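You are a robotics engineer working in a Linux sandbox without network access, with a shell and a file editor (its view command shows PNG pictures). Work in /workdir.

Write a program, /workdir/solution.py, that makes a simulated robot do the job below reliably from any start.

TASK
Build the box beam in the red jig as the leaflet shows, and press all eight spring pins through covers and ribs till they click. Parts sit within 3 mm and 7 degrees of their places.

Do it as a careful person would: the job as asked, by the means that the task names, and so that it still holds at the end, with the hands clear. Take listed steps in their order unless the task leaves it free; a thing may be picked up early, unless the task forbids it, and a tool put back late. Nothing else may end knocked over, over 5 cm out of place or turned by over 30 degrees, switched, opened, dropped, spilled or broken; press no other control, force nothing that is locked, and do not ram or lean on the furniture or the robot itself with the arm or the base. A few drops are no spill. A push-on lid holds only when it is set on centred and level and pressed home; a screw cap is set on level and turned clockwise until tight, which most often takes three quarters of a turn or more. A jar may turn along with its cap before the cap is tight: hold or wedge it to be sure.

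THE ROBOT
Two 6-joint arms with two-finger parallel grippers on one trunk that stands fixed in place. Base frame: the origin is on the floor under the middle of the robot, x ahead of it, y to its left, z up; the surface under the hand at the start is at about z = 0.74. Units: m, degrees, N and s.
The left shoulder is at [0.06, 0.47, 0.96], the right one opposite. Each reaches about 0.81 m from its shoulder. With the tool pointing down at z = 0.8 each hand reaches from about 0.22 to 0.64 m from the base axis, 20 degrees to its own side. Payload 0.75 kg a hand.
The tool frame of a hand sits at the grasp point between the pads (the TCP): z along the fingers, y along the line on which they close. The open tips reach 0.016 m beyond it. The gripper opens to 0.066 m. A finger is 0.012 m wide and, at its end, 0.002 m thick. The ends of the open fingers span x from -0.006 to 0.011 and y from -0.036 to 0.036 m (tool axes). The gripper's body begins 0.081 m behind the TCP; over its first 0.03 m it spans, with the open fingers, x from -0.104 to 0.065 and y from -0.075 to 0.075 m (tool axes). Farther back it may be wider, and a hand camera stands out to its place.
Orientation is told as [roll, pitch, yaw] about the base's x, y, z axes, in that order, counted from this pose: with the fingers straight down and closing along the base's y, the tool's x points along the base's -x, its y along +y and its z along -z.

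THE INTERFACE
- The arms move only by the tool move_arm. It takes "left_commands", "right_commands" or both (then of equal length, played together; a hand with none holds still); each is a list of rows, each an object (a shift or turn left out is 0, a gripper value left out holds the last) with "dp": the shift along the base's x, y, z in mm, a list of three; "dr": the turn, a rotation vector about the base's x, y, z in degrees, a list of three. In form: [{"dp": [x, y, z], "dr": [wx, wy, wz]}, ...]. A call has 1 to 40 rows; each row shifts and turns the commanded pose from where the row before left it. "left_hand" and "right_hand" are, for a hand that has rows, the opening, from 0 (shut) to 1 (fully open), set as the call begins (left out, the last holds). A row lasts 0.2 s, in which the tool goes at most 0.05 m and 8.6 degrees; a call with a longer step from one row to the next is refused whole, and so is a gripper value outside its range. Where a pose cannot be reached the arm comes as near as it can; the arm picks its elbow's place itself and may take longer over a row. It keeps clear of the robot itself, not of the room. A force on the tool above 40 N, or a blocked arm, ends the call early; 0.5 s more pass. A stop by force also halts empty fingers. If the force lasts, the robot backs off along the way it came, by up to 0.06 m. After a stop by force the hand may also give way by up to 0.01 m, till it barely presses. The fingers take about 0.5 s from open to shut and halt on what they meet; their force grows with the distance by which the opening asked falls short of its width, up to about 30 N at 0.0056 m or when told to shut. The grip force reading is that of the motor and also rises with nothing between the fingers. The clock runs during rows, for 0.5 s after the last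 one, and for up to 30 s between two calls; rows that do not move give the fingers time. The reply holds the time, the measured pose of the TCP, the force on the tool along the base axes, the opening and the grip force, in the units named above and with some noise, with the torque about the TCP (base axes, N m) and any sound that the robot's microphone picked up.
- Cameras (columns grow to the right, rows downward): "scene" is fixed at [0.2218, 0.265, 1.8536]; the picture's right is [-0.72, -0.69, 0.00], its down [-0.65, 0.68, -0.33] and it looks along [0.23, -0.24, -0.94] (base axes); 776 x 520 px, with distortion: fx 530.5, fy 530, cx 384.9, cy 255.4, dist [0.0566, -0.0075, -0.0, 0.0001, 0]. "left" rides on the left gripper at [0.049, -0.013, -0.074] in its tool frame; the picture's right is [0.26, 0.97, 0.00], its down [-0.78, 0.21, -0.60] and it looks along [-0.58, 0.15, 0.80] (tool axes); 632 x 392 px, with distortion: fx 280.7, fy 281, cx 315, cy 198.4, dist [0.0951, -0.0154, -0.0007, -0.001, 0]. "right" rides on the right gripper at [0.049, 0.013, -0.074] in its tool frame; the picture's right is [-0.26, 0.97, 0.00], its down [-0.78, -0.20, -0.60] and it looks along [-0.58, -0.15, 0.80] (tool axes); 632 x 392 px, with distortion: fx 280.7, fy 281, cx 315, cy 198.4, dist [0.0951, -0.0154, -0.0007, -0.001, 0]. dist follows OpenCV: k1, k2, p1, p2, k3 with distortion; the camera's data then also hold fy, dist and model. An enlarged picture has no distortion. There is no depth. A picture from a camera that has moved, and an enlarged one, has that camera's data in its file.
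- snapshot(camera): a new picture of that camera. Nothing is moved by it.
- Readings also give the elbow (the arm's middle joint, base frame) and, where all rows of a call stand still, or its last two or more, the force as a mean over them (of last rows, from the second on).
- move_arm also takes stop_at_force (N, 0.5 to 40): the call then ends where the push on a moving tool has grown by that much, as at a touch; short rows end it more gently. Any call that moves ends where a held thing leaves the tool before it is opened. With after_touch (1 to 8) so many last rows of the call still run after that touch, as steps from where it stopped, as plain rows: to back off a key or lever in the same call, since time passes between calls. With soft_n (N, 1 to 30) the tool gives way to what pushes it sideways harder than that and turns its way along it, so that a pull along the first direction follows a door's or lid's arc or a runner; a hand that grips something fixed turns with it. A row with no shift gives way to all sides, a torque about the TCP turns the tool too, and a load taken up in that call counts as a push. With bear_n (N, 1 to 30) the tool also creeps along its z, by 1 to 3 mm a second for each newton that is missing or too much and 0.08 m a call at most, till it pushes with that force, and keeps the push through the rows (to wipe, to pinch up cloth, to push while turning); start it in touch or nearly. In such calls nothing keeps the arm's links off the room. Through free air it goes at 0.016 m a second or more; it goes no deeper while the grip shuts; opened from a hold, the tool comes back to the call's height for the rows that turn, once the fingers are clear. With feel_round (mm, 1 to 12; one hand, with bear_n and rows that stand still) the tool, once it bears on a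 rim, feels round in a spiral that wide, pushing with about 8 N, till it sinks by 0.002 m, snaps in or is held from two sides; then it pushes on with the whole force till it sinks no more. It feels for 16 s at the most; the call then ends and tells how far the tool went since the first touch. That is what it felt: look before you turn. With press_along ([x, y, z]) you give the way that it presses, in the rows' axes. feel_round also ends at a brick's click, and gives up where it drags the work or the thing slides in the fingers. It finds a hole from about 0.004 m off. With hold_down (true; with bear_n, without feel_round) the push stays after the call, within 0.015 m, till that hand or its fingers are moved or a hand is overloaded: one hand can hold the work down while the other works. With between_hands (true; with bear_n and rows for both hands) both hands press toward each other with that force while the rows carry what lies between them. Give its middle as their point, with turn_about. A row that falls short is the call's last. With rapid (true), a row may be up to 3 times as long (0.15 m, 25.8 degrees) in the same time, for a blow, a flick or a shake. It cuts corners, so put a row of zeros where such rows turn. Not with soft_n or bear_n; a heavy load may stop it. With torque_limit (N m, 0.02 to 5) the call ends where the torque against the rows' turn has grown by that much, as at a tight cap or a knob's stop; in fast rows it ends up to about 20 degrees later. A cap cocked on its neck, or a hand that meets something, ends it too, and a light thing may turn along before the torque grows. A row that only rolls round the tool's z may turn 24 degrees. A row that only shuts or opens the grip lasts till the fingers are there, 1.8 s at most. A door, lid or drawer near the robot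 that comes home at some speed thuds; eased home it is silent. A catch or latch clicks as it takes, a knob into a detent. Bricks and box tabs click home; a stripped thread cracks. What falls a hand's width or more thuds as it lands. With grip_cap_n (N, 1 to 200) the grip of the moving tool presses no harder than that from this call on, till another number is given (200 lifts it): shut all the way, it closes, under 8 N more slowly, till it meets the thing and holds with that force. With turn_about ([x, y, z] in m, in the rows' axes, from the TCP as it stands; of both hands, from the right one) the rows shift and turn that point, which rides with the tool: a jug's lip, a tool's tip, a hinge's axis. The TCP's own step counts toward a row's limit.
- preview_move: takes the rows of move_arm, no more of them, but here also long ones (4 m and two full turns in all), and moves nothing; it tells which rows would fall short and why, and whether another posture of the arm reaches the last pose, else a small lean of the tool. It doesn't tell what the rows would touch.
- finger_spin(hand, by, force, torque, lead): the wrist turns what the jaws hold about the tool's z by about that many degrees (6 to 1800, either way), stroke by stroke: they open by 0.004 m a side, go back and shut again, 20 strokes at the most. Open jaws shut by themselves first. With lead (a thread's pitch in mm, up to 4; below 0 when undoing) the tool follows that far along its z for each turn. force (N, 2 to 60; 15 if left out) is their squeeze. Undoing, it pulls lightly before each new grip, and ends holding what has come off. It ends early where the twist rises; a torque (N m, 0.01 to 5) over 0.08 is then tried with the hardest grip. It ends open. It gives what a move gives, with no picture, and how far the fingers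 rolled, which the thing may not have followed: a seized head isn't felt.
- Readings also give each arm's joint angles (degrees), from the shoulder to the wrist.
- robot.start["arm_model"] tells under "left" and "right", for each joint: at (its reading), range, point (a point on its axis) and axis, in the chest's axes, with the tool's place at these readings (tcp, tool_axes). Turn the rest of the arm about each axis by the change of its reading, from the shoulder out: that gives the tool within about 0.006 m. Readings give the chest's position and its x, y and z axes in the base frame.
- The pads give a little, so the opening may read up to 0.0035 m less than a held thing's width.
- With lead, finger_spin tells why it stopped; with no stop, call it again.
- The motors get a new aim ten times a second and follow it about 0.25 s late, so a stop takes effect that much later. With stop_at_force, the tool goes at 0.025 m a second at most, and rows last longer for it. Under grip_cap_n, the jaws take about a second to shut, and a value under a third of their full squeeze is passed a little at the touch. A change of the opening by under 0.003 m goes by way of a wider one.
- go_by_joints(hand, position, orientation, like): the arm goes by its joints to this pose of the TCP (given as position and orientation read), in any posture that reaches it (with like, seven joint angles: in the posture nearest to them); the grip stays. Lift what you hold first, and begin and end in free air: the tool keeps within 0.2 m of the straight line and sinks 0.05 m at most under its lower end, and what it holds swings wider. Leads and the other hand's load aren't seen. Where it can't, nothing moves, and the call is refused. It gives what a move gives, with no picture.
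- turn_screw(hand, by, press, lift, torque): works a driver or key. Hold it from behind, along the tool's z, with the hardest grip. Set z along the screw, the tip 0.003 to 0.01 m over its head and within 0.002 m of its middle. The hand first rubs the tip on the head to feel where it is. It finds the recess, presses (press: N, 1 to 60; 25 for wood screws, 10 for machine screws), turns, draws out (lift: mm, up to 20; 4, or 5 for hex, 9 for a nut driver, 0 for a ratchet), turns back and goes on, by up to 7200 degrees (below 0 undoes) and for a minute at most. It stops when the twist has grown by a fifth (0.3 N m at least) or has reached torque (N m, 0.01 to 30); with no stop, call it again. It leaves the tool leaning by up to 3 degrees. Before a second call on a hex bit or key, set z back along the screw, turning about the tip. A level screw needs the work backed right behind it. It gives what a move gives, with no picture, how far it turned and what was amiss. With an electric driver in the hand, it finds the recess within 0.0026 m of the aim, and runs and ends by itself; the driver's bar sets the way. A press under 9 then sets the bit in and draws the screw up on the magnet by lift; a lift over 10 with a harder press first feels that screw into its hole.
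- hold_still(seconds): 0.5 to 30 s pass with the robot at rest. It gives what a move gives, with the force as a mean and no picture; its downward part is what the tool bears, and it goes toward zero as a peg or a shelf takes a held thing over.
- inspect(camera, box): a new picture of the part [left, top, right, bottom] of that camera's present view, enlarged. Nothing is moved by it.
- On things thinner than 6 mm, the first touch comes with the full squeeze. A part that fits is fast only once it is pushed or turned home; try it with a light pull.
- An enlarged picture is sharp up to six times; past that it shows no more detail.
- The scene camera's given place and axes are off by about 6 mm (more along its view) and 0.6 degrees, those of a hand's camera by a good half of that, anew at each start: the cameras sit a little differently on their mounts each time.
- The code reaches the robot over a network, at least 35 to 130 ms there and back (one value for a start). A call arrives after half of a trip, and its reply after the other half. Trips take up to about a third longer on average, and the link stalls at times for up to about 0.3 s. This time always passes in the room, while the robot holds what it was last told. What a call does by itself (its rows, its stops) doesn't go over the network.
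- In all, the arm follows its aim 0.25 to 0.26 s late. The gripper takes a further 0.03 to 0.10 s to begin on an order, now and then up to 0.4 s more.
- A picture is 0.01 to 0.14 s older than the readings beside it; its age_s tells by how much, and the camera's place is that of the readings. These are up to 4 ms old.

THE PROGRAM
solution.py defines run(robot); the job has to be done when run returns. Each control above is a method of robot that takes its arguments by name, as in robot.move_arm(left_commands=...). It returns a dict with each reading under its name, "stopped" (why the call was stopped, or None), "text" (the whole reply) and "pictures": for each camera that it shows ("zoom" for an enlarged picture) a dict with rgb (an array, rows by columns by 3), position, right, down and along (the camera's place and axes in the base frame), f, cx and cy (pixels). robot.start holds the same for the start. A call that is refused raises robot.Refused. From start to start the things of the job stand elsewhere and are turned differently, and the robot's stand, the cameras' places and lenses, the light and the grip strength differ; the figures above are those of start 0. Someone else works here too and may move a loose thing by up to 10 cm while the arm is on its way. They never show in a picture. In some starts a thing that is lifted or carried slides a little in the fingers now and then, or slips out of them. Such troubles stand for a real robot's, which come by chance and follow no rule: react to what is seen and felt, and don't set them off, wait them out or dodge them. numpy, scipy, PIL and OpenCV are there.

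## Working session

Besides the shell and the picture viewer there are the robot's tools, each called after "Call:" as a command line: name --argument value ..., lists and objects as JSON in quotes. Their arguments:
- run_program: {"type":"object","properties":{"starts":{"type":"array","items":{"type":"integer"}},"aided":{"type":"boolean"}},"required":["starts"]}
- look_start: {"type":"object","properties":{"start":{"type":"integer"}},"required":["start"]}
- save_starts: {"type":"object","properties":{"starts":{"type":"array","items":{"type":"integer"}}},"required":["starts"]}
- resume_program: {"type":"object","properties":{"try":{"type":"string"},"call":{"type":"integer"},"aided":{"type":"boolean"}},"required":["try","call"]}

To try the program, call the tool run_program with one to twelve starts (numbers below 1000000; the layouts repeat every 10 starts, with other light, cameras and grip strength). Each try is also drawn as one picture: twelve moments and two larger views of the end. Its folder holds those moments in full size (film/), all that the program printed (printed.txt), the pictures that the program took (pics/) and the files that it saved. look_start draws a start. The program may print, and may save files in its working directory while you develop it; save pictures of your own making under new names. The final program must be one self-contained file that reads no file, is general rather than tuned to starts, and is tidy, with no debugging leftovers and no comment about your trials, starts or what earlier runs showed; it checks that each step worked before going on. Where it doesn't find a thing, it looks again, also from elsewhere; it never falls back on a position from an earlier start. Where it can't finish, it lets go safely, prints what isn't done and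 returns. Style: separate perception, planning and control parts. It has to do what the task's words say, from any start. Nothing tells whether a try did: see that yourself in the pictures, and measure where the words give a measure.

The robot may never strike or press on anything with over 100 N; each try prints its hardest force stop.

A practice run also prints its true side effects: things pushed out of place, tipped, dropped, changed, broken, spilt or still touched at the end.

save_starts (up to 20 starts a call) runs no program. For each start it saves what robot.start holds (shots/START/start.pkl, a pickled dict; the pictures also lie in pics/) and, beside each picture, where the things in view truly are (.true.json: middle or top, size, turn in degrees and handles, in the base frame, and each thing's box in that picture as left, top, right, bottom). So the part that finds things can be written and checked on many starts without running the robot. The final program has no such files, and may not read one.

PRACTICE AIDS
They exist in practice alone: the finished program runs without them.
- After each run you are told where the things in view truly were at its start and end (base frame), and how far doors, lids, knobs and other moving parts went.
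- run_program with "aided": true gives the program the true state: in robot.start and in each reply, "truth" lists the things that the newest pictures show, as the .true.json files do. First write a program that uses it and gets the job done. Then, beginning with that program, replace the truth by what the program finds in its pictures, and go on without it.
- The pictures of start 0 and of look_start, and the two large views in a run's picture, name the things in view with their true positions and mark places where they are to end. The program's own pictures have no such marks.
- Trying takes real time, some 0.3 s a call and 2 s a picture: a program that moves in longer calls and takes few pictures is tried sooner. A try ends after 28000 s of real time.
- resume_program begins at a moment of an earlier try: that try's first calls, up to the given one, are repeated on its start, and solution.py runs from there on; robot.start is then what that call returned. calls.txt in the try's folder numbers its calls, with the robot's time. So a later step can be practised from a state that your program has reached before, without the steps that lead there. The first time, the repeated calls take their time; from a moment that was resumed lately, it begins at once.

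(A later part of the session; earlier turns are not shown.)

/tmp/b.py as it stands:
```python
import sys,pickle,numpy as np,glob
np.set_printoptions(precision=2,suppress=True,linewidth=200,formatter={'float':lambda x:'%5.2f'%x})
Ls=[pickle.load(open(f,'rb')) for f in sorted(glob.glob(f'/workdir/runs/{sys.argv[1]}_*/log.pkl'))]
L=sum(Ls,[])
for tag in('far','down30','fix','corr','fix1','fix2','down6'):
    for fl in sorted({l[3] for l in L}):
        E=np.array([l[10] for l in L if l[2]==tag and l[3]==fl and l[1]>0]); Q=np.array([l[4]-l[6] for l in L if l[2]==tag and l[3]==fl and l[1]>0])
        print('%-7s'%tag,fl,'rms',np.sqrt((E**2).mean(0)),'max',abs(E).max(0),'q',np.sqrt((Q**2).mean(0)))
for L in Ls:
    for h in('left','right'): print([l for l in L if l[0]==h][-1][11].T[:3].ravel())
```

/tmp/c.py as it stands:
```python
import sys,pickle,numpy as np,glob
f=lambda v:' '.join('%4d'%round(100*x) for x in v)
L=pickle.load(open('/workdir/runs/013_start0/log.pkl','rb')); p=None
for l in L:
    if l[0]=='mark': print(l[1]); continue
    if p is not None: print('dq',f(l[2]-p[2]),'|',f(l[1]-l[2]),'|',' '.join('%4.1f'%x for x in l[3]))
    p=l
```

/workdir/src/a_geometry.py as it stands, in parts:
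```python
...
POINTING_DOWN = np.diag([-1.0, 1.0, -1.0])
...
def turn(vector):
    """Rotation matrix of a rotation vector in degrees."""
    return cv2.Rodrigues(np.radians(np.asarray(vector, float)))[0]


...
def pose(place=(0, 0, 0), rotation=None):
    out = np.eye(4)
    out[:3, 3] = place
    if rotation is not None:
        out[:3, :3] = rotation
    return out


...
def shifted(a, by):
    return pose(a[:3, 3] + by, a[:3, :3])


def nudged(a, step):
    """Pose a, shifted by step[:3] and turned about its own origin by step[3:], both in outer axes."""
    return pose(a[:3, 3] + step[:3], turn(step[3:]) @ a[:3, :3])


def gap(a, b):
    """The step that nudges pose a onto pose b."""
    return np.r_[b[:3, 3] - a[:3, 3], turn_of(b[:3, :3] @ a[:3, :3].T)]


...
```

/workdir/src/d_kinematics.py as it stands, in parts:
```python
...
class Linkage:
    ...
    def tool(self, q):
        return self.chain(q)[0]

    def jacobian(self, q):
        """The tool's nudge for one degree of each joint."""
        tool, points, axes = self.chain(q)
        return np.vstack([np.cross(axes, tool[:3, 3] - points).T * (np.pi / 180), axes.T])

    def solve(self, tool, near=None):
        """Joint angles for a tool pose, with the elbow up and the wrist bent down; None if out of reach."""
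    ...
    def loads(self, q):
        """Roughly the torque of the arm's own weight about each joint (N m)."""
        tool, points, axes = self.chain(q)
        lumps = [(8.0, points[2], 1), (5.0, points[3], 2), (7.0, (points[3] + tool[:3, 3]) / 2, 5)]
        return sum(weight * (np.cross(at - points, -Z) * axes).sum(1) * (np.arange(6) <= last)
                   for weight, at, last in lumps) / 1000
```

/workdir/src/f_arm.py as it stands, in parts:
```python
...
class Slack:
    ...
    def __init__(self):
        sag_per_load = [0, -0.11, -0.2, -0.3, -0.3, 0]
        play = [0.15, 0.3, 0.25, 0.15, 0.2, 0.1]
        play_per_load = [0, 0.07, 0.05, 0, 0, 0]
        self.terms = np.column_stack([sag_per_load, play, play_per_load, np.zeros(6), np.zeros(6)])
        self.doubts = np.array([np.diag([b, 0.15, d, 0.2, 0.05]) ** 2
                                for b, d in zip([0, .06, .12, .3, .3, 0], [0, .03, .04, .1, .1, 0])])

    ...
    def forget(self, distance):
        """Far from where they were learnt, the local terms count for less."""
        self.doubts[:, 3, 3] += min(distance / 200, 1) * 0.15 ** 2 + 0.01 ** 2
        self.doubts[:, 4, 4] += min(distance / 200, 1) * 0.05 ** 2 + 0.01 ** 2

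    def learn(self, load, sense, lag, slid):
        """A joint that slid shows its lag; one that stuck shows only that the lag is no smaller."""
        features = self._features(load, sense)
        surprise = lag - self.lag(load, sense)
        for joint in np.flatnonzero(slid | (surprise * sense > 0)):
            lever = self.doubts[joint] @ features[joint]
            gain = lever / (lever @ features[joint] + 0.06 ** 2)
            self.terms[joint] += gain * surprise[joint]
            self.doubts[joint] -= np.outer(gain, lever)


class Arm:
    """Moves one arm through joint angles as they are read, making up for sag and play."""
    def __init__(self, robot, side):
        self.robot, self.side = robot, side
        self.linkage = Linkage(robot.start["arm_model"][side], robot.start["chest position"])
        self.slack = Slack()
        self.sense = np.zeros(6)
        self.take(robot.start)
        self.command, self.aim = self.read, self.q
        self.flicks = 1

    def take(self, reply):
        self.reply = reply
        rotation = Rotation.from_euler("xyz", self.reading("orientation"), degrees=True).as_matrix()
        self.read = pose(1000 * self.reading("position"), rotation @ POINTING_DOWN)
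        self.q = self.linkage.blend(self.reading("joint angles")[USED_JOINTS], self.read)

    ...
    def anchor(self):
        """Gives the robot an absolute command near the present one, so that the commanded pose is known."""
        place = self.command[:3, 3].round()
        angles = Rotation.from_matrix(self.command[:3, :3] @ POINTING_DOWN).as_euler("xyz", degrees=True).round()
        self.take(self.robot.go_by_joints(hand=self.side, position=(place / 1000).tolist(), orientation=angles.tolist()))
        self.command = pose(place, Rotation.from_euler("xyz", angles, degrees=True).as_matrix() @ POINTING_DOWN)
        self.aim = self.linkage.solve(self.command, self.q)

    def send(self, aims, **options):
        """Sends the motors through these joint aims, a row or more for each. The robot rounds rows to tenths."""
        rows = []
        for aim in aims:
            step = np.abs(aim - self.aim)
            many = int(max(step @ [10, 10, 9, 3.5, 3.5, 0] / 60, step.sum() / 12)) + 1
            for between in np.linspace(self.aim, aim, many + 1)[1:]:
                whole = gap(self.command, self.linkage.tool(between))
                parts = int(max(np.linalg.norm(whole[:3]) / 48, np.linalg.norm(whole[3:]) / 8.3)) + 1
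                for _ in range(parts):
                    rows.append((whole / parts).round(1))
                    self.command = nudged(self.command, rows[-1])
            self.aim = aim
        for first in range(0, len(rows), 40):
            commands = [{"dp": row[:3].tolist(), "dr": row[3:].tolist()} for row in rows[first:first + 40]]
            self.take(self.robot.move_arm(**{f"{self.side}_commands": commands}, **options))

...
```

```bash
cd /workdir && python3 /tmp/c.py
```

```text
rz1
dq    1    5   -4   -2    5  -97 |   -5  -39  -11    2  -23    3 |  1.8 -0.3  3.8  0.0 -0.7 -0.1
dq    0    0    3    1   -1  -92 |   -4  -38  -14    2  -22   -5 |  1.9 -0.3  3.9  0.0 -0.7  0.0
dq    1    2    1   -2   -2  -87 |   -5  -40  -15    4  -20  -18 |  1.9 -0.3  4.1  0.0 -0.7  0.1
rz.1
dq    1    1   -2    0   -2    1 |   -6  -41  -13    4  -18  -29 |  1.7 -0.4  4.1  0.1 -0.7  0.2
dq    0   -1    5    0   -5    0 |   -6  -41  -18    4  -13  -39 |  1.8 -0.4  4.3  0.1 -0.7  0.3
dq    0    1    0    1   -1  -43 |   -6  -42  -18    3  -12   -7 |  1.8 -0.4  4.4  0.1 -0.7  0.0
dq    0    3   -2   -1    6    0 |   -6  -44  -16    4  -18  -17 |  1.9 -0.4  4.5  0.1 -0.8  0.1
dq   -1    4    1    0   -3   -1 |   -5  -49  -17    4  -15  -26 |  1.9 -0.3  4.9  0.1 -0.8  0.2
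dq   -1    1    0    0   -1   -1 |   -4  -50  -17    5  -14  -35 |  1.9 -0.2  5.0  0.1 -0.8  0.3
dq    0    1    0    0   -1  -40 |   -4  -51  -17    5  -13   -6 |  1.9 -0.2  5.1  0.1 -0.8  0.0
dq    0    1    0    0   -1    0 |   -4  -51  -18    5  -12  -16 |  1.9 -0.2  5.2  0.1 -0.8  0.1
dq    0    0    0    0    0    0 |   -4  -51  -18    5  -12  -26 |  1.9 -0.2  5.2  0.1 -0.8  0.2
dq    0    1    0    0   -1    0 |   -4  -52  -18    5  -11  -36 |  1.9 -0.2  5.3  0.1 -0.8  0.3
dq    0    1    0    0   -1  -30 |   -4  -53  -19    5  -10  -16 |  1.9 -0.2  5.4  0.1 -0.8  0.1
dq    0    0    0    0    0  -10 |   -4  -53  -19    5  -10  -16 |  1.9 -0.2  5.4  0.1 -0.8  0.1
dq    0    1   -3   -1   11    0 |   -5  -54  -15    6  -21  -26 |  2.1 -0.2  5.3  0.1 -0.9  0.2
dq    0    0    3    0   -1    0 |   -5  -54  -18    6  -20  -36 |  2.2 -0.2  5.4  0.1 -0.9  0.3
rz.04x10
dq    1    2   -1   -1    0  -37 |   -5  -56  -17    8  -20  -39 |  2.2 -0.2  5.5  0.1 -0.9  0.3
dq   -2    5   -7    6   12  -43 |   -3  -61  -10    2  -32  -36 |  2.3 -0.2  5.6  0.0 -1.0  0.3
dq    2    3    5   15  -19  -56 |   -5  -64  -15  -13  -13  -20 |  1.9 -0.9  6.1 -0.1 -0.9  0.2
dq   -4    2    1    7    0  -45 |   -2  -66  -16  -20  -13  -15 |  2.0 -0.8  6.3 -0.2 -0.9  0.2
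dq    1    0    9  -31  -18  -18 |   -2  -66  -25   12    5  -38 |  1.9  0.2  6.8  0.1 -0.8  0.3
rz.3
dq    1    1   -1    0   10  -21 |   -3  -67  -24   12   -5  -47 |  2.2  0.1  6.8  0.1 -0.9  0.4
dq   -3    4   -5   20    1  -70 |    0  -71  -19   -8   -6   -7 |  2.0 -0.3  6.9 -0.1 -0.9  0.1
dq    0   -1   -3   -4   22  -37 |   -1  -70  -17   -4  -28   -1 |  2.6 -0.2  6.7 -0.0 -1.1  0.0
dq    0    0    0    0    0    0 |   -1  -70  -17   -4  -28  -31 |  2.6 -0.2  6.7 -0.0 -1.1  0.3
dq    0    3    0    3  -34  -41 |   -1  -73  -16   -7    7  -20 |  1.4 -0.3  6.9 -0.1 -0.8  0.2
dq    0    1   -1    0   10  -42 |   -1  -73  -15   -7   -3   -8 |  1.7 -0.3  6.9 -0.1 -0.9  0.1
dq    0    0    0    0    0    0 |   -1  -73  -15   -7   -3  -38 |  1.7 -0.3  6.9 -0.0 -0.9  0.4
dq    2   -2    8   -3    8  -46 |   -3  -71  -24   -4  -11  -23 |  2.4 -0.4  7.1 -0.0 -1.0  0.2
rz-.3
dq    0    0    0    1    3   -1 |   -3  -71  -24   -5  -14    8 |  2.5 -0.4  7.1 -0.0 -1.0 -0.1
dq    1    5  -10  -22    6   58 |   -3  -76  -14   18  -20  -21 |  2.2  0.3  7.0  0.2 -1.1  0.1
dq    0   -3    5   23   -5  -18 |   -4  -72  -19   -6  -15   27 |  2.3 -0.5  7.0 -0.0 -1.0 -0.3
dq   -3    2   -1  -21    4   63 |   -1  -74  -18   15  -19   -6 |  2.4  0.4  7.1  0.2 -1.1  0.0
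dq    0    4    0   18   -1   -4 |   -1  -78  -18   -3  -18   28 |  2.4 -0.2  7.4 -0.0 -1.1 -0.3
dq    1   -4   16    0  -46   39 |   -2  -74  -34   -3   28   20 |  1.6 -0.3  7.9  0.0 -0.8 -0.2
dq   -2   -2    2    3   15   29 |    0  -72  -36   -6   13   20 |  2.2 -0.2  7.8 -0.1 -0.9 -0.2
dq    0    0   -1   -1   11    1 |    0  -72  -35   -5    2   50 |  2.5 -0.2  7.7 -0.1 -1.0 -0.5
ry.1
dq    0    1   -1    0    1    0 |    0  -66  -45   -5   16   50 |  2.5 -0.2  7.7 -0.1 -0.9 -0.5
dq    1    5   -2   -2   36   39 |   -1  -64  -54   -3   -6   10 |  3.7 -0.2  8.0 -0.0 -1.2 -0.1
dq    0    0   -3    0    4    0 |   -1  -58  -62   -3    5   10 |  3.7 -0.2  7.9 -0.0 -1.1 -0.1
dq    0    1   -2    0    0    0 |   -1  -52  -71   -3   20   10 |  3.6 -0.2  7.9 -0.0 -1.0 -0.1
dq    0    0   -2    0    1    0 |   -1  -46  -80   -3   33   10 |  3.5 -0.2  7.8 -0.0 -0.9 -0.1
dq    0    2   -4    0    2    0 |   -1  -42  -87   -3   45   10 |  3.4 -0.2  7.8 -0.0 -0.8 -0.1
dq   -1    0   -1    3   41   -2 |    0  -35  -98   -6   19   12 |  4.8 -0.2  7.7 -0.1 -1.1 -0.1
dq    0   -4    2    1   -5   -1 |    1  -24 -111   -7   38   13 |  4.7 -0.2  7.5 -0.1 -0.9 -0.1
dq    0    4   -6    0    5    0 |    1  -21 -116   -7   48   13 |  4.6 -0.2  7.5 -0.1 -0.8 -0.1
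dq    2   19  -29   -4   40   -5 |   -1  -33  -98   -3   22   18 |  4.7 -0.2  7.6 -0.0 -1.0 -0.2
dq    0    0   -3    0    1    0 |   -1  -27 -107   -3   36   18 |  4.6 -0.2  7.5 -0.0 -0.9 -0.2
dq    0    0   -3    0    1    0 |   -1  -20 -116   -3   49   18 |  4.5 -0.2  7.4 -0.0 -0.8 -0.2
dq    1   21  -28   -3   38    2 |   -2  -34  -99    0   25   17 |  4.6 -0.2  7.7  0.0 -1.0 -0.2
dq   -1    0   -3    0    1   -1 |   -1  -28 -107    0   39   17 |  4.5 -0.1  7.6  0.0 -0.9 -0.2
dq    0    1   -5    0    3    0 |   -1  -22 -114    0   50   17 |  4.4 -0.1  7.5  0.0 -0.8 -0.2
dq   -2   19  -28    4   38   -2 |    1  -35  -98   -4   26   20 |  4.5 -0.1  7.7 -0.1 -1.0 -0.2
ry.5
dq    1   14  -40   -3   58    2 |   -1  -14 -115   -1   41   18 |  4.6 -0.1  6.8 -0.0 -0.8 -0.2
dq   -1   33  -53    3   62   -1 |    1  -13 -119   -4   52   20 |  4.4 -0.1  6.9 -0.1 -0.7 -0.2
dq    2   32  -57   -5   72    3 |   -1  -10 -119    0   54   17 |  4.3 -0.1  6.7  0.0 -0.7 -0.2
dq    0   37  -56    0   81    2 |   -1  -12 -121    0   45   14 |  4.7 -0.1  6.9 -0.0 -0.8 -0.2
dq   -1   35  -54    2   68   -1 |    0  -12 -125   -3   50   15 |  4.7 -0.1  7.1 -0.0 -0.9 -0.2
dq    2   33  -52   -4   62    2 |   -2  -10 -131    1   61   13 |  4.6 -0.1  7.2  0.0 -0.7 -0.2
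y.2
dq    0    8  -13   -1   16    1 |    0  -17 -119    2   45   15 |  4.6  0.1  7.2  0.0 -0.8 -0.2
dq    0    0   -3    0    1    0 |    3  -18 -116    3   44   17 |  4.5  0.3  7.1  0.0 -0.8 -0.2
dq    0    2   -4    0    2    0 |    5  -20 -112    3   42   19 |  4.4  0.5  7.1  0.0 -0.8 -0.2
dq    0    0   -3    0    1    0 |    7  -21 -109    3   41   22 |  4.3  0.7  7.0  0.0 -0.8 -0.2
dq    1   19  -26   -1   13    1 |    8  -39  -83    4   28   22 |  3.6  0.8  7.3  0.0 -0.9 -0.2
dq    0    0   -3    0    1    0 |   10  -40  -81    4   27   25 |  3.5  1.0  7.2  0.0 -0.9 -0.2
dq    0    0   -2    0   -2    0 |   13  -40  -79    4   29   27 |  3.4  1.2  7.2  0.0 -0.8 -0.2
dq    0    2   -3    0    1    0 |   15  -42  -76    4   28   29 |  3.3  1.4  7.2  0.0 -0.8 -0.2
dq    1    0   -3    0    1    1 |   16  -43  -73    4   27   31 |  3.2  1.5  7.1  0.0 -0.8 -0.2
dq    0    0    0    0    0    0 |   19  -43  -73    4   27   33 |  3.2  1.7  7.1  0.0 -0.8 -0.2
dq    0    1   -2    0    0    0 |   21  -44  -71    4   27   35 |  3.1  1.9  7.1  0.0 -0.8 -0.2
dq    5    0   -3    2    3   14 |   18  -44  -68    3   24   24 |  3.1  1.6  7.0  0.0 -0.8 -0.1
dq    0    1   -2    0    0    0 |   20  -45  -66    3   24   26 |  3.0  1.8  7.0  0.0 -0.8 -0.1
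dq    0    0    0    0    0    0 |   23  -45  -66    3   24   28 |  3.0  2.0  7.0  0.0 -0.8 -0.1
dq    5    1   -2    0    0    4 |   20  -46  -64    3   23   27 |  2.9  1.8  7.0  0.0 -0.8 -0.1
dq    0    0    0    0    0    0 |   23  -46  -64    3   24   29 |  2.9  2.0  7.0  0.0 -0.8 -0.1
dq    3   -1    0    0    1    4 |   22  -46  -64    3   23   28 |  2.9  2.0  6.9  0.0 -0.8 -0.1
dq    4    0    0    0    0    3 |   21  -46  -64    4   23   27 |  2.9  1.9  6.9  0.0 -0.8 -0.1
dq    0    1   -2    0    2    0 |   23  -47  -62    4   20   29 |  2.9  2.1  6.9  0.0 -0.8 -0.1
dq   14    1   -1    1    1   15 |   12  -48  -60    3   19   16 |  2.9  1.1  6.9  0.0 -0.8 -0.1
dq    1    0    0    0    0    1 |   13  -48  -60    3   19   18 |  2.9  1.2  6.9  0.0 -0.8 -0.1
dq    0    1    0    0   -1    0 |   15  -49  -61    3   20   20 |  2.9  1.4  7.0  0.0 -0.8 -0.1
y.04x10
dq    1    4   -4   -1    6    1 |   18  -53  -57    4   14   23 |  2.9  1.7  7.1  0.0 -0.9 -0.1
dq    0    1    0    0   -1    0 |   23  -53  -57    5   15   28 |  2.9  2.1  7.2  0.0 -0.9 -0.1
dq    1    1    3    0   -2    1 |   27  -54  -60    5   17   32 |  3.0  2.4  7.4  0.0 -0.9 -0.1
dq    2    3    1   -1   -3   -6 |   29  -56  -62    6   20   42 |  3.0  2.7  7.7  0.0 -0.9 -0.2
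dq    0    1    0    0   -1    0 |   34  -57  -62    7   21   47 |  3.0  3.1  7.8  0.0 -0.9 -0.2
dq    1    2   -2    0    2    1 |   38  -59  -61    7   20   51 |  3.0  3.4  7.9  0.0 -0.9 -0.2
y2
dq   10   -4    1    2    0   18 |   51  -55  -63    7   20   56 |  3.0  4.5  7.6  0.0 -0.9 -0.1
dq   27    4   -5    1    9   27 |   47  -58  -59    7   12   51 |  3.1  4.2  7.7  0.0 -1.0 -0.1
dq   26   -5    8   -7   -7   17 |   44  -53  -68   16   19   56 |  3.3  4.3  7.7  0.1 -0.9 -0.2
dq   24    4   -5    3   -1   23 |   43  -55  -66   15   21   56 |  3.1  4.2  7.8  0.1 -0.9 -0.2
dq   22   -1   -2    2    2   21 |   44  -53  -66   15   19   58 |  3.1  4.3  7.6  0.1 -0.9 -0.2
dq   21    1   -1    2    0   20 |   47  -52  -67   15   20   60 |  3.1  4.5  7.6  0.1 -0.9 -0.2
x2
dq    2    5  -28   -1   18    4 |   44  -16 -109   16   32   56 |  4.3  4.4  6.6  0.1 -0.9 -0.2
dq    2   41  -65    1   17    1 |   41  -17 -113   15   44   53 |  4.1  4.1  6.9  0.1 -0.8 -0.2
dq    0   46  -59   -1   23    0 |   40  -21 -125   16   51   53 |  4.5  4.1  7.9  0.1 -0.9 -0.2
dq   -1   37  -71    1   28   -1 |   41  -17 -126   15   54   53 |  4.4  4.1  7.6  0.1 -0.8 -0.2
dq    4   44  -72    1   25    3 |   36  -20 -127   14   60   49 |  4.2  3.7  7.9  0.1 -0.8 -0.2
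dq   -2   45  -82   -1   46   -2 |   38  -23 -118   15   45   50 |  4.3  3.9  7.7  0.1 -0.9 -0.2
dq    5   41  -69    1   27    4 |   32  -21 -123   14   49   46 |  4.3  3.4  7.8  0.1 -0.9 -0.2
dq   -4   40  -82   -1   43   -3 |   35  -18 -116   15   38   48 |  4.3  3.7  7.2  0.1 -0.9 -0.2
x.2
dq    0    4   -3    0   -1    0 |   35  -17 -121   15   42   48 |  4.4  3.7  7.4  0.1 -0.9 -0.2
dq    0    1   -2    0    0    0 |   35  -14 -126   15   45   48 |  4.5  3.7  7.4  0.1 -0.9 -0.2
dq    1   13  -15    0    2    1 |   34  -23 -119   15   46   47 |  4.2  3.6  7.8  0.1 -0.9 -0.2
dq    1    6  -11    0    6    1 |   33  -25 -116   14   43   47 |  4.2  3.5  7.8  0.1 -0.9 -0.2
dq    0    1   -6    0    4    0 |   33  -21 -118   14   42   47 |  4.3  3.5  7.6  0.1 -0.9 -0.2
dq    0    2   -5    0    4    0 |   33  -19 -120   14   42   46 |  4.4  3.5  7.5  0.1 -0.9 -0.2
dq    0    1   -2    2    0    0 |   33  -16 -126   12   45   46 |  4.5  3.4  7.5  0.1 -0.9 -0.2
dq    0    6  -11    0    2    0 |   33  -17 -122   12   46   46 |  4.3  3.4  7.5  0.1 -0.9 -0.2
dq   -2   10  -21    0    7   -1 |   34  -24 -109   12   43   48 |  3.9  3.5  7.4  0.1 -0.8 -0.2
dq    1    6   -6   -1    5    1 |   33  -25 -110   13   41   46 |  4.0  3.4  7.6  0.1 -0.9 -0.2
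dq    0   -1    0    1   -4    0 |   33  -20 -118   12   48   47 |  4.1  3.4  7.5  0.1 -0.8 -0.2
dq    0    6   -7    0   -1    0 |   33  -21 -119   12   52   47 |  4.0  3.4  7.7  0.1 -0.8 -0.2
dq    1    1   -8    0    8    1 |   32  -18 -118   12   47   46 |  4.1  3.3  7.4  0.1 -0.8 -0.2
dq    1    0   -3    0    1    1 |   31  -14 -123   11   49   45 |  4.2  3.2  7.3  0.1 -0.8 -0.2
dq    0    1   -2    0    0    0 |   31  -11 -128   11   53   45 |  4.3  3.2  7.3  0.1 -0.8 -0.2
dq    0   15  -17    0    1    0 |   31  -22 -119   11   55   45 |  3.9  3.2  7.8  0.1 -0.8 -0.2
```

```bash
cd /workdir
python3 - <<'E'
s=open('/workdir/src/f_arm.py').read()
s=s[:s.index('    def send(')]+'''    def send(self, commands, **options):
        """Sends the commanded pose through these poses. The robot rounds each row's shift to tenths."""
        rows = []
        for command in commands:
            whole = gap(self.command, command)
            parts = int(max(np.linalg.norm(whole[:3]) / 48, np.linalg.norm(whole[3:]) / 8.3)) + 1
            for _ in range(parts):
                rows.append(np.r_[(whole[:3] / parts).round(1), (whole[3:] / parts).round(2)])
                self.command = nudged(self.command, rows[-1])
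        self.aim = self.linkage.solve(self.command, self.aim)
        before = self.read
        for first in range(0, len(rows), 40):
            listed = [{"dp": row[:3].tolist(), "dr": row[3:].tolist()} for row in rows[first:first + 40]]
            self.take(self.robot.move_arm(**{f"{self.side}_commands": listed}, **options))
        self.slack.forget(np.linalg.norm(gap(before, self.read) * [1, 1, 1, 3, 3, 3]))

    def sweep(self, path, free=True, **options):
        """Takes the joints through the path's angles, to within a millimetre or two at the tool."""
        begin = passed = self.q
        aims, sense = [self.aim], np.zeros(6)
        for q in path:
            moving = np.abs(q - passed) > 0.03
            turned = moving & (np.sign(q - passed) != sense)
            sense, begin = np.where(turned, np.sign(q - passed), sense), np.where(turned, passed, begin)
            if turned.any():
                aims.append(np.where(moving, passed + self.slack.lag(self.linkage.loads(passed), sense), aims[-1]))
            aim = np.where(moving, q + self.slack.lag(self.linkage.loads(q), sense), aims[-1])
            step = np.abs(aim - aims[-1])
            aims += list(np.linspace(aims[-1], aim, int(max(step @ [10, 10, 9, 3.5, 3.5, 0] / 60, step.sum() / 12)) + 2)[1:])
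            passed = np.where(moving, q, passed)
        self.send([self.linkage.tool(aim) for aim in aims[1:] + aims[-1:]], **options)
        if free:
            self.slack.learn(self.linkage.loads(self.q), sense, self.aim - self.q, (self.q - begin) * sense > 0.2, 0.2)

    def nudge(self, shift, free=True, **options):
        """Shifts the tool finely. The command isn't turned, since small turns make the wrist jitter."""
        length = np.linalg.norm(shift)
        parts = [1 - rest / length for rest in (22, 12, 6, 2.2) if rest < length - 1.5] + [1]
        q, aim, command, commands, sense = self.q, self.aim, self.command, [], np.zeros(6)
        begin, start = self.q, self.linkage.tool(self.q)[:3, 3]
        for part in parts:
            load = self.linkage.loads(q)
            upper = np.maximum(self.slack.lag(load, np.ones(6)), aim - q)
            lower = np.minimum(self.slack.lag(load, -np.ones(6)), aim - q)
            moves, steers = self.linkage.jacobian(q)[:3], np.linalg.inv(self.linkage.jacobian(aim))[:, :3]
            wanted = start + part * shift - self.linkage.tool(q)[:3, 3]
            step = wanted.copy()
            for _ in range(40):
                lag = aim + steers @ step - q
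                step += 0.6 * (wanted - moves @ (lag - np.clip(lag, lower, upper)))
                step = wanted + np.clip(step - wanted, [-5, -5, -22], [5, 5, 22])
            if part == 1 and np.linalg.norm(step) < 2:
                commands.append(shifted(command, step + 2.2 * Z))
            command = shifted(command, step)
            commands.append(command)
            aim = self.linkage.solve(command, aim)
            slid = aim - q - np.clip(aim - q, lower, upper)
            turned = (np.abs(slid) > 0.01) & (np.sign(slid) != sense)
            sense, begin = np.where(turned, np.sign(slid), sense), np.where(turned, q, begin)
            q = q + slid
        self.send(commands, **options)
        if free:
            sense = np.where(np.abs(self.q - begin) > 0.1, np.sign(self.q - begin), sense)
            self.slack.learn(self.linkage.loads(self.q), sense, self.aim - self.q, (self.q - begin) * sense > 0.1, 0.06)
'''
s=s.replace("def learn(self, load, sense, lag, slid):","def learn(self, load, sense, lag, slid, noise):").replace("+ 0.06 ** 2)","+ noise ** 2)")
s=s.replace("        self.sense = np.zeros(6)\n","").replace("        self.flicks = 1\n","")
s=s.replace("sag_per_load = [0, -0.11, -0.2, -0.3, -0.3, 0]","sag_per_load = [0, -0.145, -0.16, -0.3, -0.4, 0]").replace("play = [0.15, 0.3, 0.25, 0.15, 0.2, 0.1]","play = [0.16, 0.35, 0.25, 0.12, 0.22, 0.12]").replace("[0, 0.07, 0.05, 0, 0, 0]","[0, 0.06, 0.04, 0, 0, 0]")
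open('/workdir/src/f_arm.py','w').write(s)
E
cat > /tmp/exp.py <<'E'
import pickle
LOG=[]
def run(robot):
    try: go(robot)
    finally: pickle.dump(LOG,open('log.pkl','wb')); print('\n'*3000)
def go(robot):
    rng=np.random.default_rng(0)
    arms={h:Arm(robot,h) for h in('left','right')}
    for h,g in(('left',1),('right',-1)):
        a=arms[h]; a.anchor(); a.sweep([a.linkage.solve(pose((300,g*500,1000),POINTING_DOWN))])
    for h,g in(('left',1),('right',-1)):
        a=arms[h]
        for t in range(9):
            while True:
                T=pose((rng.uniform(400,570),g*rng.uniform(0,250),880),turn(-g*rng.uniform(-10,60)*Z)@turn(-rng.uniform(0,50)*Y)@POINTING_DOWN)
                q=a.linkage.solve(T)
                if q is not None and q[2]>32 and q[4]>20 and a.linkage.solve(shifted(T,50*Z)) is not None: break
            def go_(T,tag,path=None):
                q0=a.q; q=a.linkage.solve(T)
                if path: a.sweep([a.linkage.solve(shifted(T,z*Z)) for z in path])
                else: a.nudge(T[:3,3]-a.read[:3,3])
                LOG.append((h,t,tag,0,q,q0,a.q,a.aim,None,a.linkage.loads(a.q),gap(a.read,T),a.slack.terms.copy()))
            go_(shifted(T,25*Z),'far',(25,12,5,2,0))
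            go_(T,'down30'); go_(T,'fix')
            T=shifted(T,np.r_[rng.normal(0,1.2,2),-3])
            go_(T,'corr'); go_(T,'fix1'); go_(T,'fix2')
            go_(shifted(T,-6*Z),'down6')
        a.sweep([a.linkage.solve(pose((300,g*500,1000),POINTING_DOWN))])
E
cat src/a_geometry.py src/c_fitting.py src/d_kinematics.py src/f_arm.py /tmp/exp.py > solution.py
```

```text
(no output)
```

Call:
run_program --starts '[0,1]' --aided true

```text
start 0: the program ran to its end; ended at 224 s after 133 calls; force stops 0; side effects: none; picture: runs/014_start0/film.png
truly, at the start (base frame, m): notched channel middle [0.418, 0.064, 0.763], turned -90.0 degrees; flanged rib middle [0.489, 0.151, 0.759], turned -4.0 degrees; flanged rib middle [0.442, 0.263, 0.759], turned -121.0 degrees; flanged rib middle [0.501, 0.557, 0.759], turned -164.0 degrees; flanged rib middle [0.336, 0.299, 0.759], turned 74.0 degrees; baffle plate middle [0.595, 0.43, 0.779], turned -90.0 degrees; baffle plate middle [0.595, 0.39, 0.779], turned -90.0 degrees; baffle plate middle [0.595, 0.35, 0.779], turned -90.0 degrees; hat cover middle [0.352, -0.183, 0.748], turned -13.0 degrees; hat cover middle [0.468, -0.162, 0.748], turned -97.0 degrees; spring pin middle [0.413, -0.269, 0.746], turned -16.0 degrees; spring pin middle [0.327, 0.208, 0.746], turned 57.0 degrees; spring pin middle [0.601, -0.31, 0.746], turned 121.0 degrees; spring pin middle [0.369, -0.1, 0.746], turned -81.0 degrees; spring pin middle [0.478, -0.28, 0.746], turned -67.0 degrees; spring pin middle [0.474, 0.043, 0.746], turned 170.0 degrees
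truly, at the end (base frame, m): notched channel middle [0.418, 0.064, 0.763], turned -90.0 degrees; flanged rib middle [0.489, 0.151, 0.759], turned -4.0 degrees; flanged rib middle [0.442, 0.263, 0.759], turned -121.0 degrees; flanged rib middle [0.501, 0.557, 0.759], turned -164.0 degrees; flanged rib middle [0.336, 0.299, 0.759], turned 74.0 degrees; baffle plate middle [0.595, 0.43, 0.779], turned -90.0 degrees; baffle plate middle [0.595, 0.39, 0.779], turned -90.0 degrees; baffle plate middle [0.595, 0.35, 0.779], turned -90.0 degrees; hat cover middle [0.352, -0.183, 0.748], turned -13.0 degrees; hat cover middle [0.468, -0.162, 0.748], turned -97.0 degrees; spring pin middle [0.413, -0.269, 0.746], turned -16.0 degrees; spring pin middle [0.327, 0.208, 0.746], turned 57.0 degrees; spring pin middle [0.601, -0.31, 0.746], turned 121.0 degrees; spring pin middle [0.369, -0.1, 0.746], turned -81.0 degrees; spring pin middle [0.478, -0.28, 0.746], turned -67.0 degrees; spring pin middle [0.474, 0.043, 0.746], turned 170.0 degrees

start 1: the program ran to its end; ended at 225 s after 133 calls; force stops 0; side effects: none; picture: runs/014_start1/film.png
truly, at the start (base frame, m): notched channel middle [0.409, 0.086, 0.763], turned 93.0 degrees; flanged rib middle [0.609, 0.102, 0.759], turned -9.0 degrees; flanged rib middle [0.663, 0.263, 0.759], turned -86.0 degrees; flanged rib middle [0.638, 0.185, 0.759], turned -18.0 degrees; flanged rib middle [0.389, 0.315, 0.759], turned -66.0 degrees; baffle plate middle [0.545, 0.33, 0.779], turned -90.0 degrees; baffle plate middle [0.545, 0.29, 0.779], turned -90.0 degrees; baffle plate middle [0.545, 0.25, 0.779], turned -90.0 degrees; hat cover middle [0.674, -0.314, 0.748], turned 42.0 degrees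; hat cover middle [0.626, -0.079, 0.748], turned 102.0 degrees; spring pin middle [0.398, -0.255, 0.746], turned -31.0 degrees; spring pin middle [0.325, -0.301, 0.746], turned 120.0 degrees; spring pin middle [0.523, -0.183, 0.746], turned -101.0 degrees; spring pin middle [0.277, -0.172, 0.746], turned 118.0 degrees; spring pin middle [0.321, -0.018, 0.746], turned 91.0 degrees; spring pin middle [0.436, -0.108, 0.746], turned 10.0 degrees
truly, at the end (base frame, m): notched channel middle [0.409, 0.086, 0.763], turned 93.0 degrees; flanged rib middle [0.609, 0.102, 0.759], turned -9.0 degrees; flanged rib middle [0.663, 0.263, 0.759], turned -86.0 degrees; flanged rib middle [0.638, 0.185, 0.759], turned -18.0 degrees; flanged rib middle [0.389, 0.315, 0.759], turned -66.0 degrees; baffle plate middle [0.545, 0.33, 0.779], turned -90.0 degrees; baffle plate middle [0.545, 0.29, 0.779], turned -90.0 degrees; baffle plate middle [0.545, 0.25, 0.779], turned -90.0 degrees; hat cover middle [0.674, -0.314, 0.748], turned 42.0 degrees; hat cover middle [0.626, -0.079, 0.748], turned 102.0 degrees; spring pin middle [0.398, -0.255, 0.746], turned -31.0 degrees; spring pin middle [0.325, -0.301, 0.746], turned 120.0 degrees; spring pin middle [0.523, -0.183, 0.746], turned -101.0 degrees; spring pin middle [0.277, -0.172, 0.746], turned 118.0 degrees; spring pin middle [0.321, -0.018, 0.746], turned 91.0 degrees; spring pin middle [0.436, -0.108, 0.746], turned 10.0 degrees
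```

```bash
cd /workdir && python3 /tmp/b.py 014; cat > /tmp/c.py <<'E'
import sys,pickle,numpy as np,glob
f=lambda v:' '.join('%4d'%round(100*x) for x in v)
L=pickle.load(open('/workdir/runs/014_start0/log.pkl','rb'))
for l in L:
    if l[0]=='left' and l[1] in (3,5) or l[0]=='right' and l[1] in(4,5): print('%-6s'%l[2],'moved',f(np.clip(l[6]-l[5],-9,9)),'| lag',f(l[7]-l[6]),'|',' '.join('%4.1f'%x for x in l[10]), l[4][[2,4]].round() if l[2]=='far' else '')
E
python3 /tmp/c.py
```

```text
far     0 rms [ 1.00  1.07  2.50  0.23  0.25  0.28] max [ 2.64  2.03  8.50  0.77  0.83  0.62] q [ 0.15  0.23  0.31  0.30  0.30  0.39]
down30  0 rms [ 0.62  0.68  1.34  0.29  0.32  0.41] max [ 1.35  1.33  4.20  0.96  1.22  0.85] q [ 0.18  0.41  0.80  0.44  0.79  0.62]
fix     0 rms [ 0.61  0.58  1.04  0.55  0.60  0.36] max [ 1.40  1.83  2.80  1.56  1.63  0.85] q [ 0.16  0.48  1.07  2.33  1.04  2.75]
corr    0 rms [ 0.69  0.58  0.87  0.44  0.50  0.33] max [ 1.61  1.79  2.80  1.45  1.61  0.70] q [ 0.13  0.60  1.28  0.61  1.31  0.76]
fix1    0 rms [ 0.51  0.53  0.75  0.64  0.62  0.40] max [ 1.09  1.25  1.50  1.65  1.57  0.86] q [ 0.16  0.60  1.29  2.19  1.33  2.52]
fix2    0 rms [ 0.60  0.52  0.97  0.58  0.65  0.35] max [ 2.00  1.38  3.00  1.31  1.69  0.75] q [ 0.14  0.61  1.25  1.90  1.32  2.23]
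down6   0 rms [ 0.51  0.44  0.71  0.40  0.46  0.33] max [ 1.50  1.01  1.80  1.45  1.57  0.70] q [ 0.13  0.63  1.26  0.39  1.24  0.48]
[ 0.00 -0.11 -0.08 -0.09 -0.48  0.00  0.18  0.35  0.23  0.12  0.19  0.17  0.00  0.03  0.05 -0.01 -0.01  0.00]
[ 0.00 -0.09 -0.15  0.21 -0.52  0.00  0.15  0.42  0.34  0.12  0.21  0.11  0.00  0.03  0.01  0.08 -0.08  0.00]
[ 0.00 -0.06 -0.25 -0.21  0.07  0.00  0.19  0.28  0.26  0.12  0.23  0.15  0.00  0.04  0.04  0.03  0.03  0.00]
[ 0.00 -0.13 -0.13 -0.36 -0.25  0.00  0.15  0.31  0.31  0.12  0.17  0.17  0.00  0.06  0.02  0.06  0.06  0.00]
far    moved -900 -357 -123  900  407 -900 | lag   -6  -30  -10  -10  -37   24 | -0.9 -1.3 -0.1  0.1  0.1  0.0 [90. 34.]
down30 moved   18  221  160  144 -373 -134 | lag   32  -35    1  -10  -50   20 | -0.6 -0.5 -0.1  0.2  0.1 -0.3 
fix    moved   18   13  -11  -28   31   40 | lag   23  -38  -86  -39    0   51 |  0.6  0.8  1.1 -0.0 -0.3 -0.3 
corr   moved   -9   -4   39   80  -57 -124 | lag  -20  -38    9    3  -52    5 | -0.5  0.4 -1.1  0.2  0.1  0.2 
fix1   moved  -12    3   36   34  -33  -38 | lag  -11  -39   -2  -12  -43   20 |  0.0 -0.8  0.7  0.2  0.1  0.1 
fix2   moved   21    8  -33  -84   40  120 | lag   25  -37  -91  -48    7   69 |  0.2  0.3  0.4  0.1 -0.2 -0.2 
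down6  moved  -11   66  -40   41    7  -67 | lag  -14  -31  -68  -10  -37   18 | -1.1  0.4 -1.8  0.0 -0.4  0.1 
far    moved -220  900 -900  301  900 -852 | lag  -13 -179   38  -30  -69   24 | -0.8  0.2 -8.5  0.4  0.6 -0.2 [39. 74.]
down30 moved   14  -14  653  -42 -677   75 | lag   18 -140   31  -15  -60   32 | -0.1  0.3 -1.2  0.5  1.0 -0.4 
fix    moved    1   -3   78   -6  -52    5 | lag  -22 -146  -15    4  -33  -14 |  0.9 -0.5  2.8  0.4  0.8 -0.4 
corr   moved  -24   24  -36    3  -21  -26 | lag  -16  -37  -88    6  -37   -7 | -0.4 -0.4  0.0  0.5  1.1 -0.4 
fix1   moved   -1    6    3   -2   -5   10 | lag   26 -140   -3   -5  -21   27 | -0.5 -0.6  0.8  0.5  1.1 -0.5 
fix2   moved   11   -5   -4   -1   12    3 | lag   22  -70 -104   -6    7   30 |  0.4  0.2  0.2  0.5  1.1 -0.4 
down6  moved   -4    1   98    3 -134    0 | lag  -19 -103   21    2  -51   -9 | -0.2  0.4 -1.0  0.7  1.3 -0.4 
far    moved  224  900 -900 -900  900  900 | lag   20  -23  -31  -25   -6   13 |  0.2  2.0 -0.3  0.1  0.0  0.6 [67. 66.]
down30 moved   16  156  233   -8 -388   28 | lag   20  -21  -27  -26  -13   15 |  0.6  0.6  0.6  0.1  0.0  0.6 
fix    moved   -1   77 -151    5  125    4 | lag   23  -32 -114  -28   35    8 | -1.2 -0.4  0.3  0.3 -0.4  0.7 
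corr   moved    5   -4   30   -4  -56    0 | lag   28  -52   -1  -29  -26   23 | -0.9  0.2 -1.8  0.2 -0.2  0.6 
fix1   moved   10    6   51    0  -41   11 | lag   25  -63  -18  -30  -15   20 |  0.6 -0.1  1.4  0.3 -0.3  0.6 
fix2   moved  -11   20  -58   -2   49  -22 | lag  -12  -35 -110  -15   36  -13 | -0.7  0.5  0.4  0.4 -0.4  0.5 
down6  moved   11   10   98  -20 -141   25 | lag   20  -45    3   -9  -32   17 | -0.3  0.1  0.0  0.4 -0.1  0.6 
far    moved  900 -900  900 -900 -900  900 | lag    7  -28    0   -2  -17    0 |  0.8 -1.2  0.4 -0.1  0.0 -0.1 [112.  21.]
down30 moved  -24  315  117 -900 -151  900 | lag  -25  -41   12   -5  -25   -6 | -0.1 -0.5  0.8 -0.1  0.0 -0.3 
fix    moved  -25    0 -122  879   25 -900 | lag  -18 -189  -90  105   34  -80 | -0.3 -0.1  0.8  1.5 -1.4 -0.8 
corr   moved   28   33  109 -900    2  900 | lag   19  -22   -8   -8  -22  -27 | -1.6  0.5 -0.4 -0.3 -0.1  0.3 
fix1   moved   10  -16 -110  871   46 -900 | lag    8 -165  -96   62   21  -37 |  0.3 -0.4 -1.2  1.5 -1.4 -0.5 
fix2   moved   10   16  112 -872  -31  900 | lag   21  -21   -1  -28  -23    2 | -0.6 -0.3 -0.4 -0.2 -0.0  0.3 
down6  moved   15   89   32 -323  -14  328 | lag   11  -34    6  -19  -21   11 |  0.5 -0.9  0.7 -0.1  0.0  0.0 
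```

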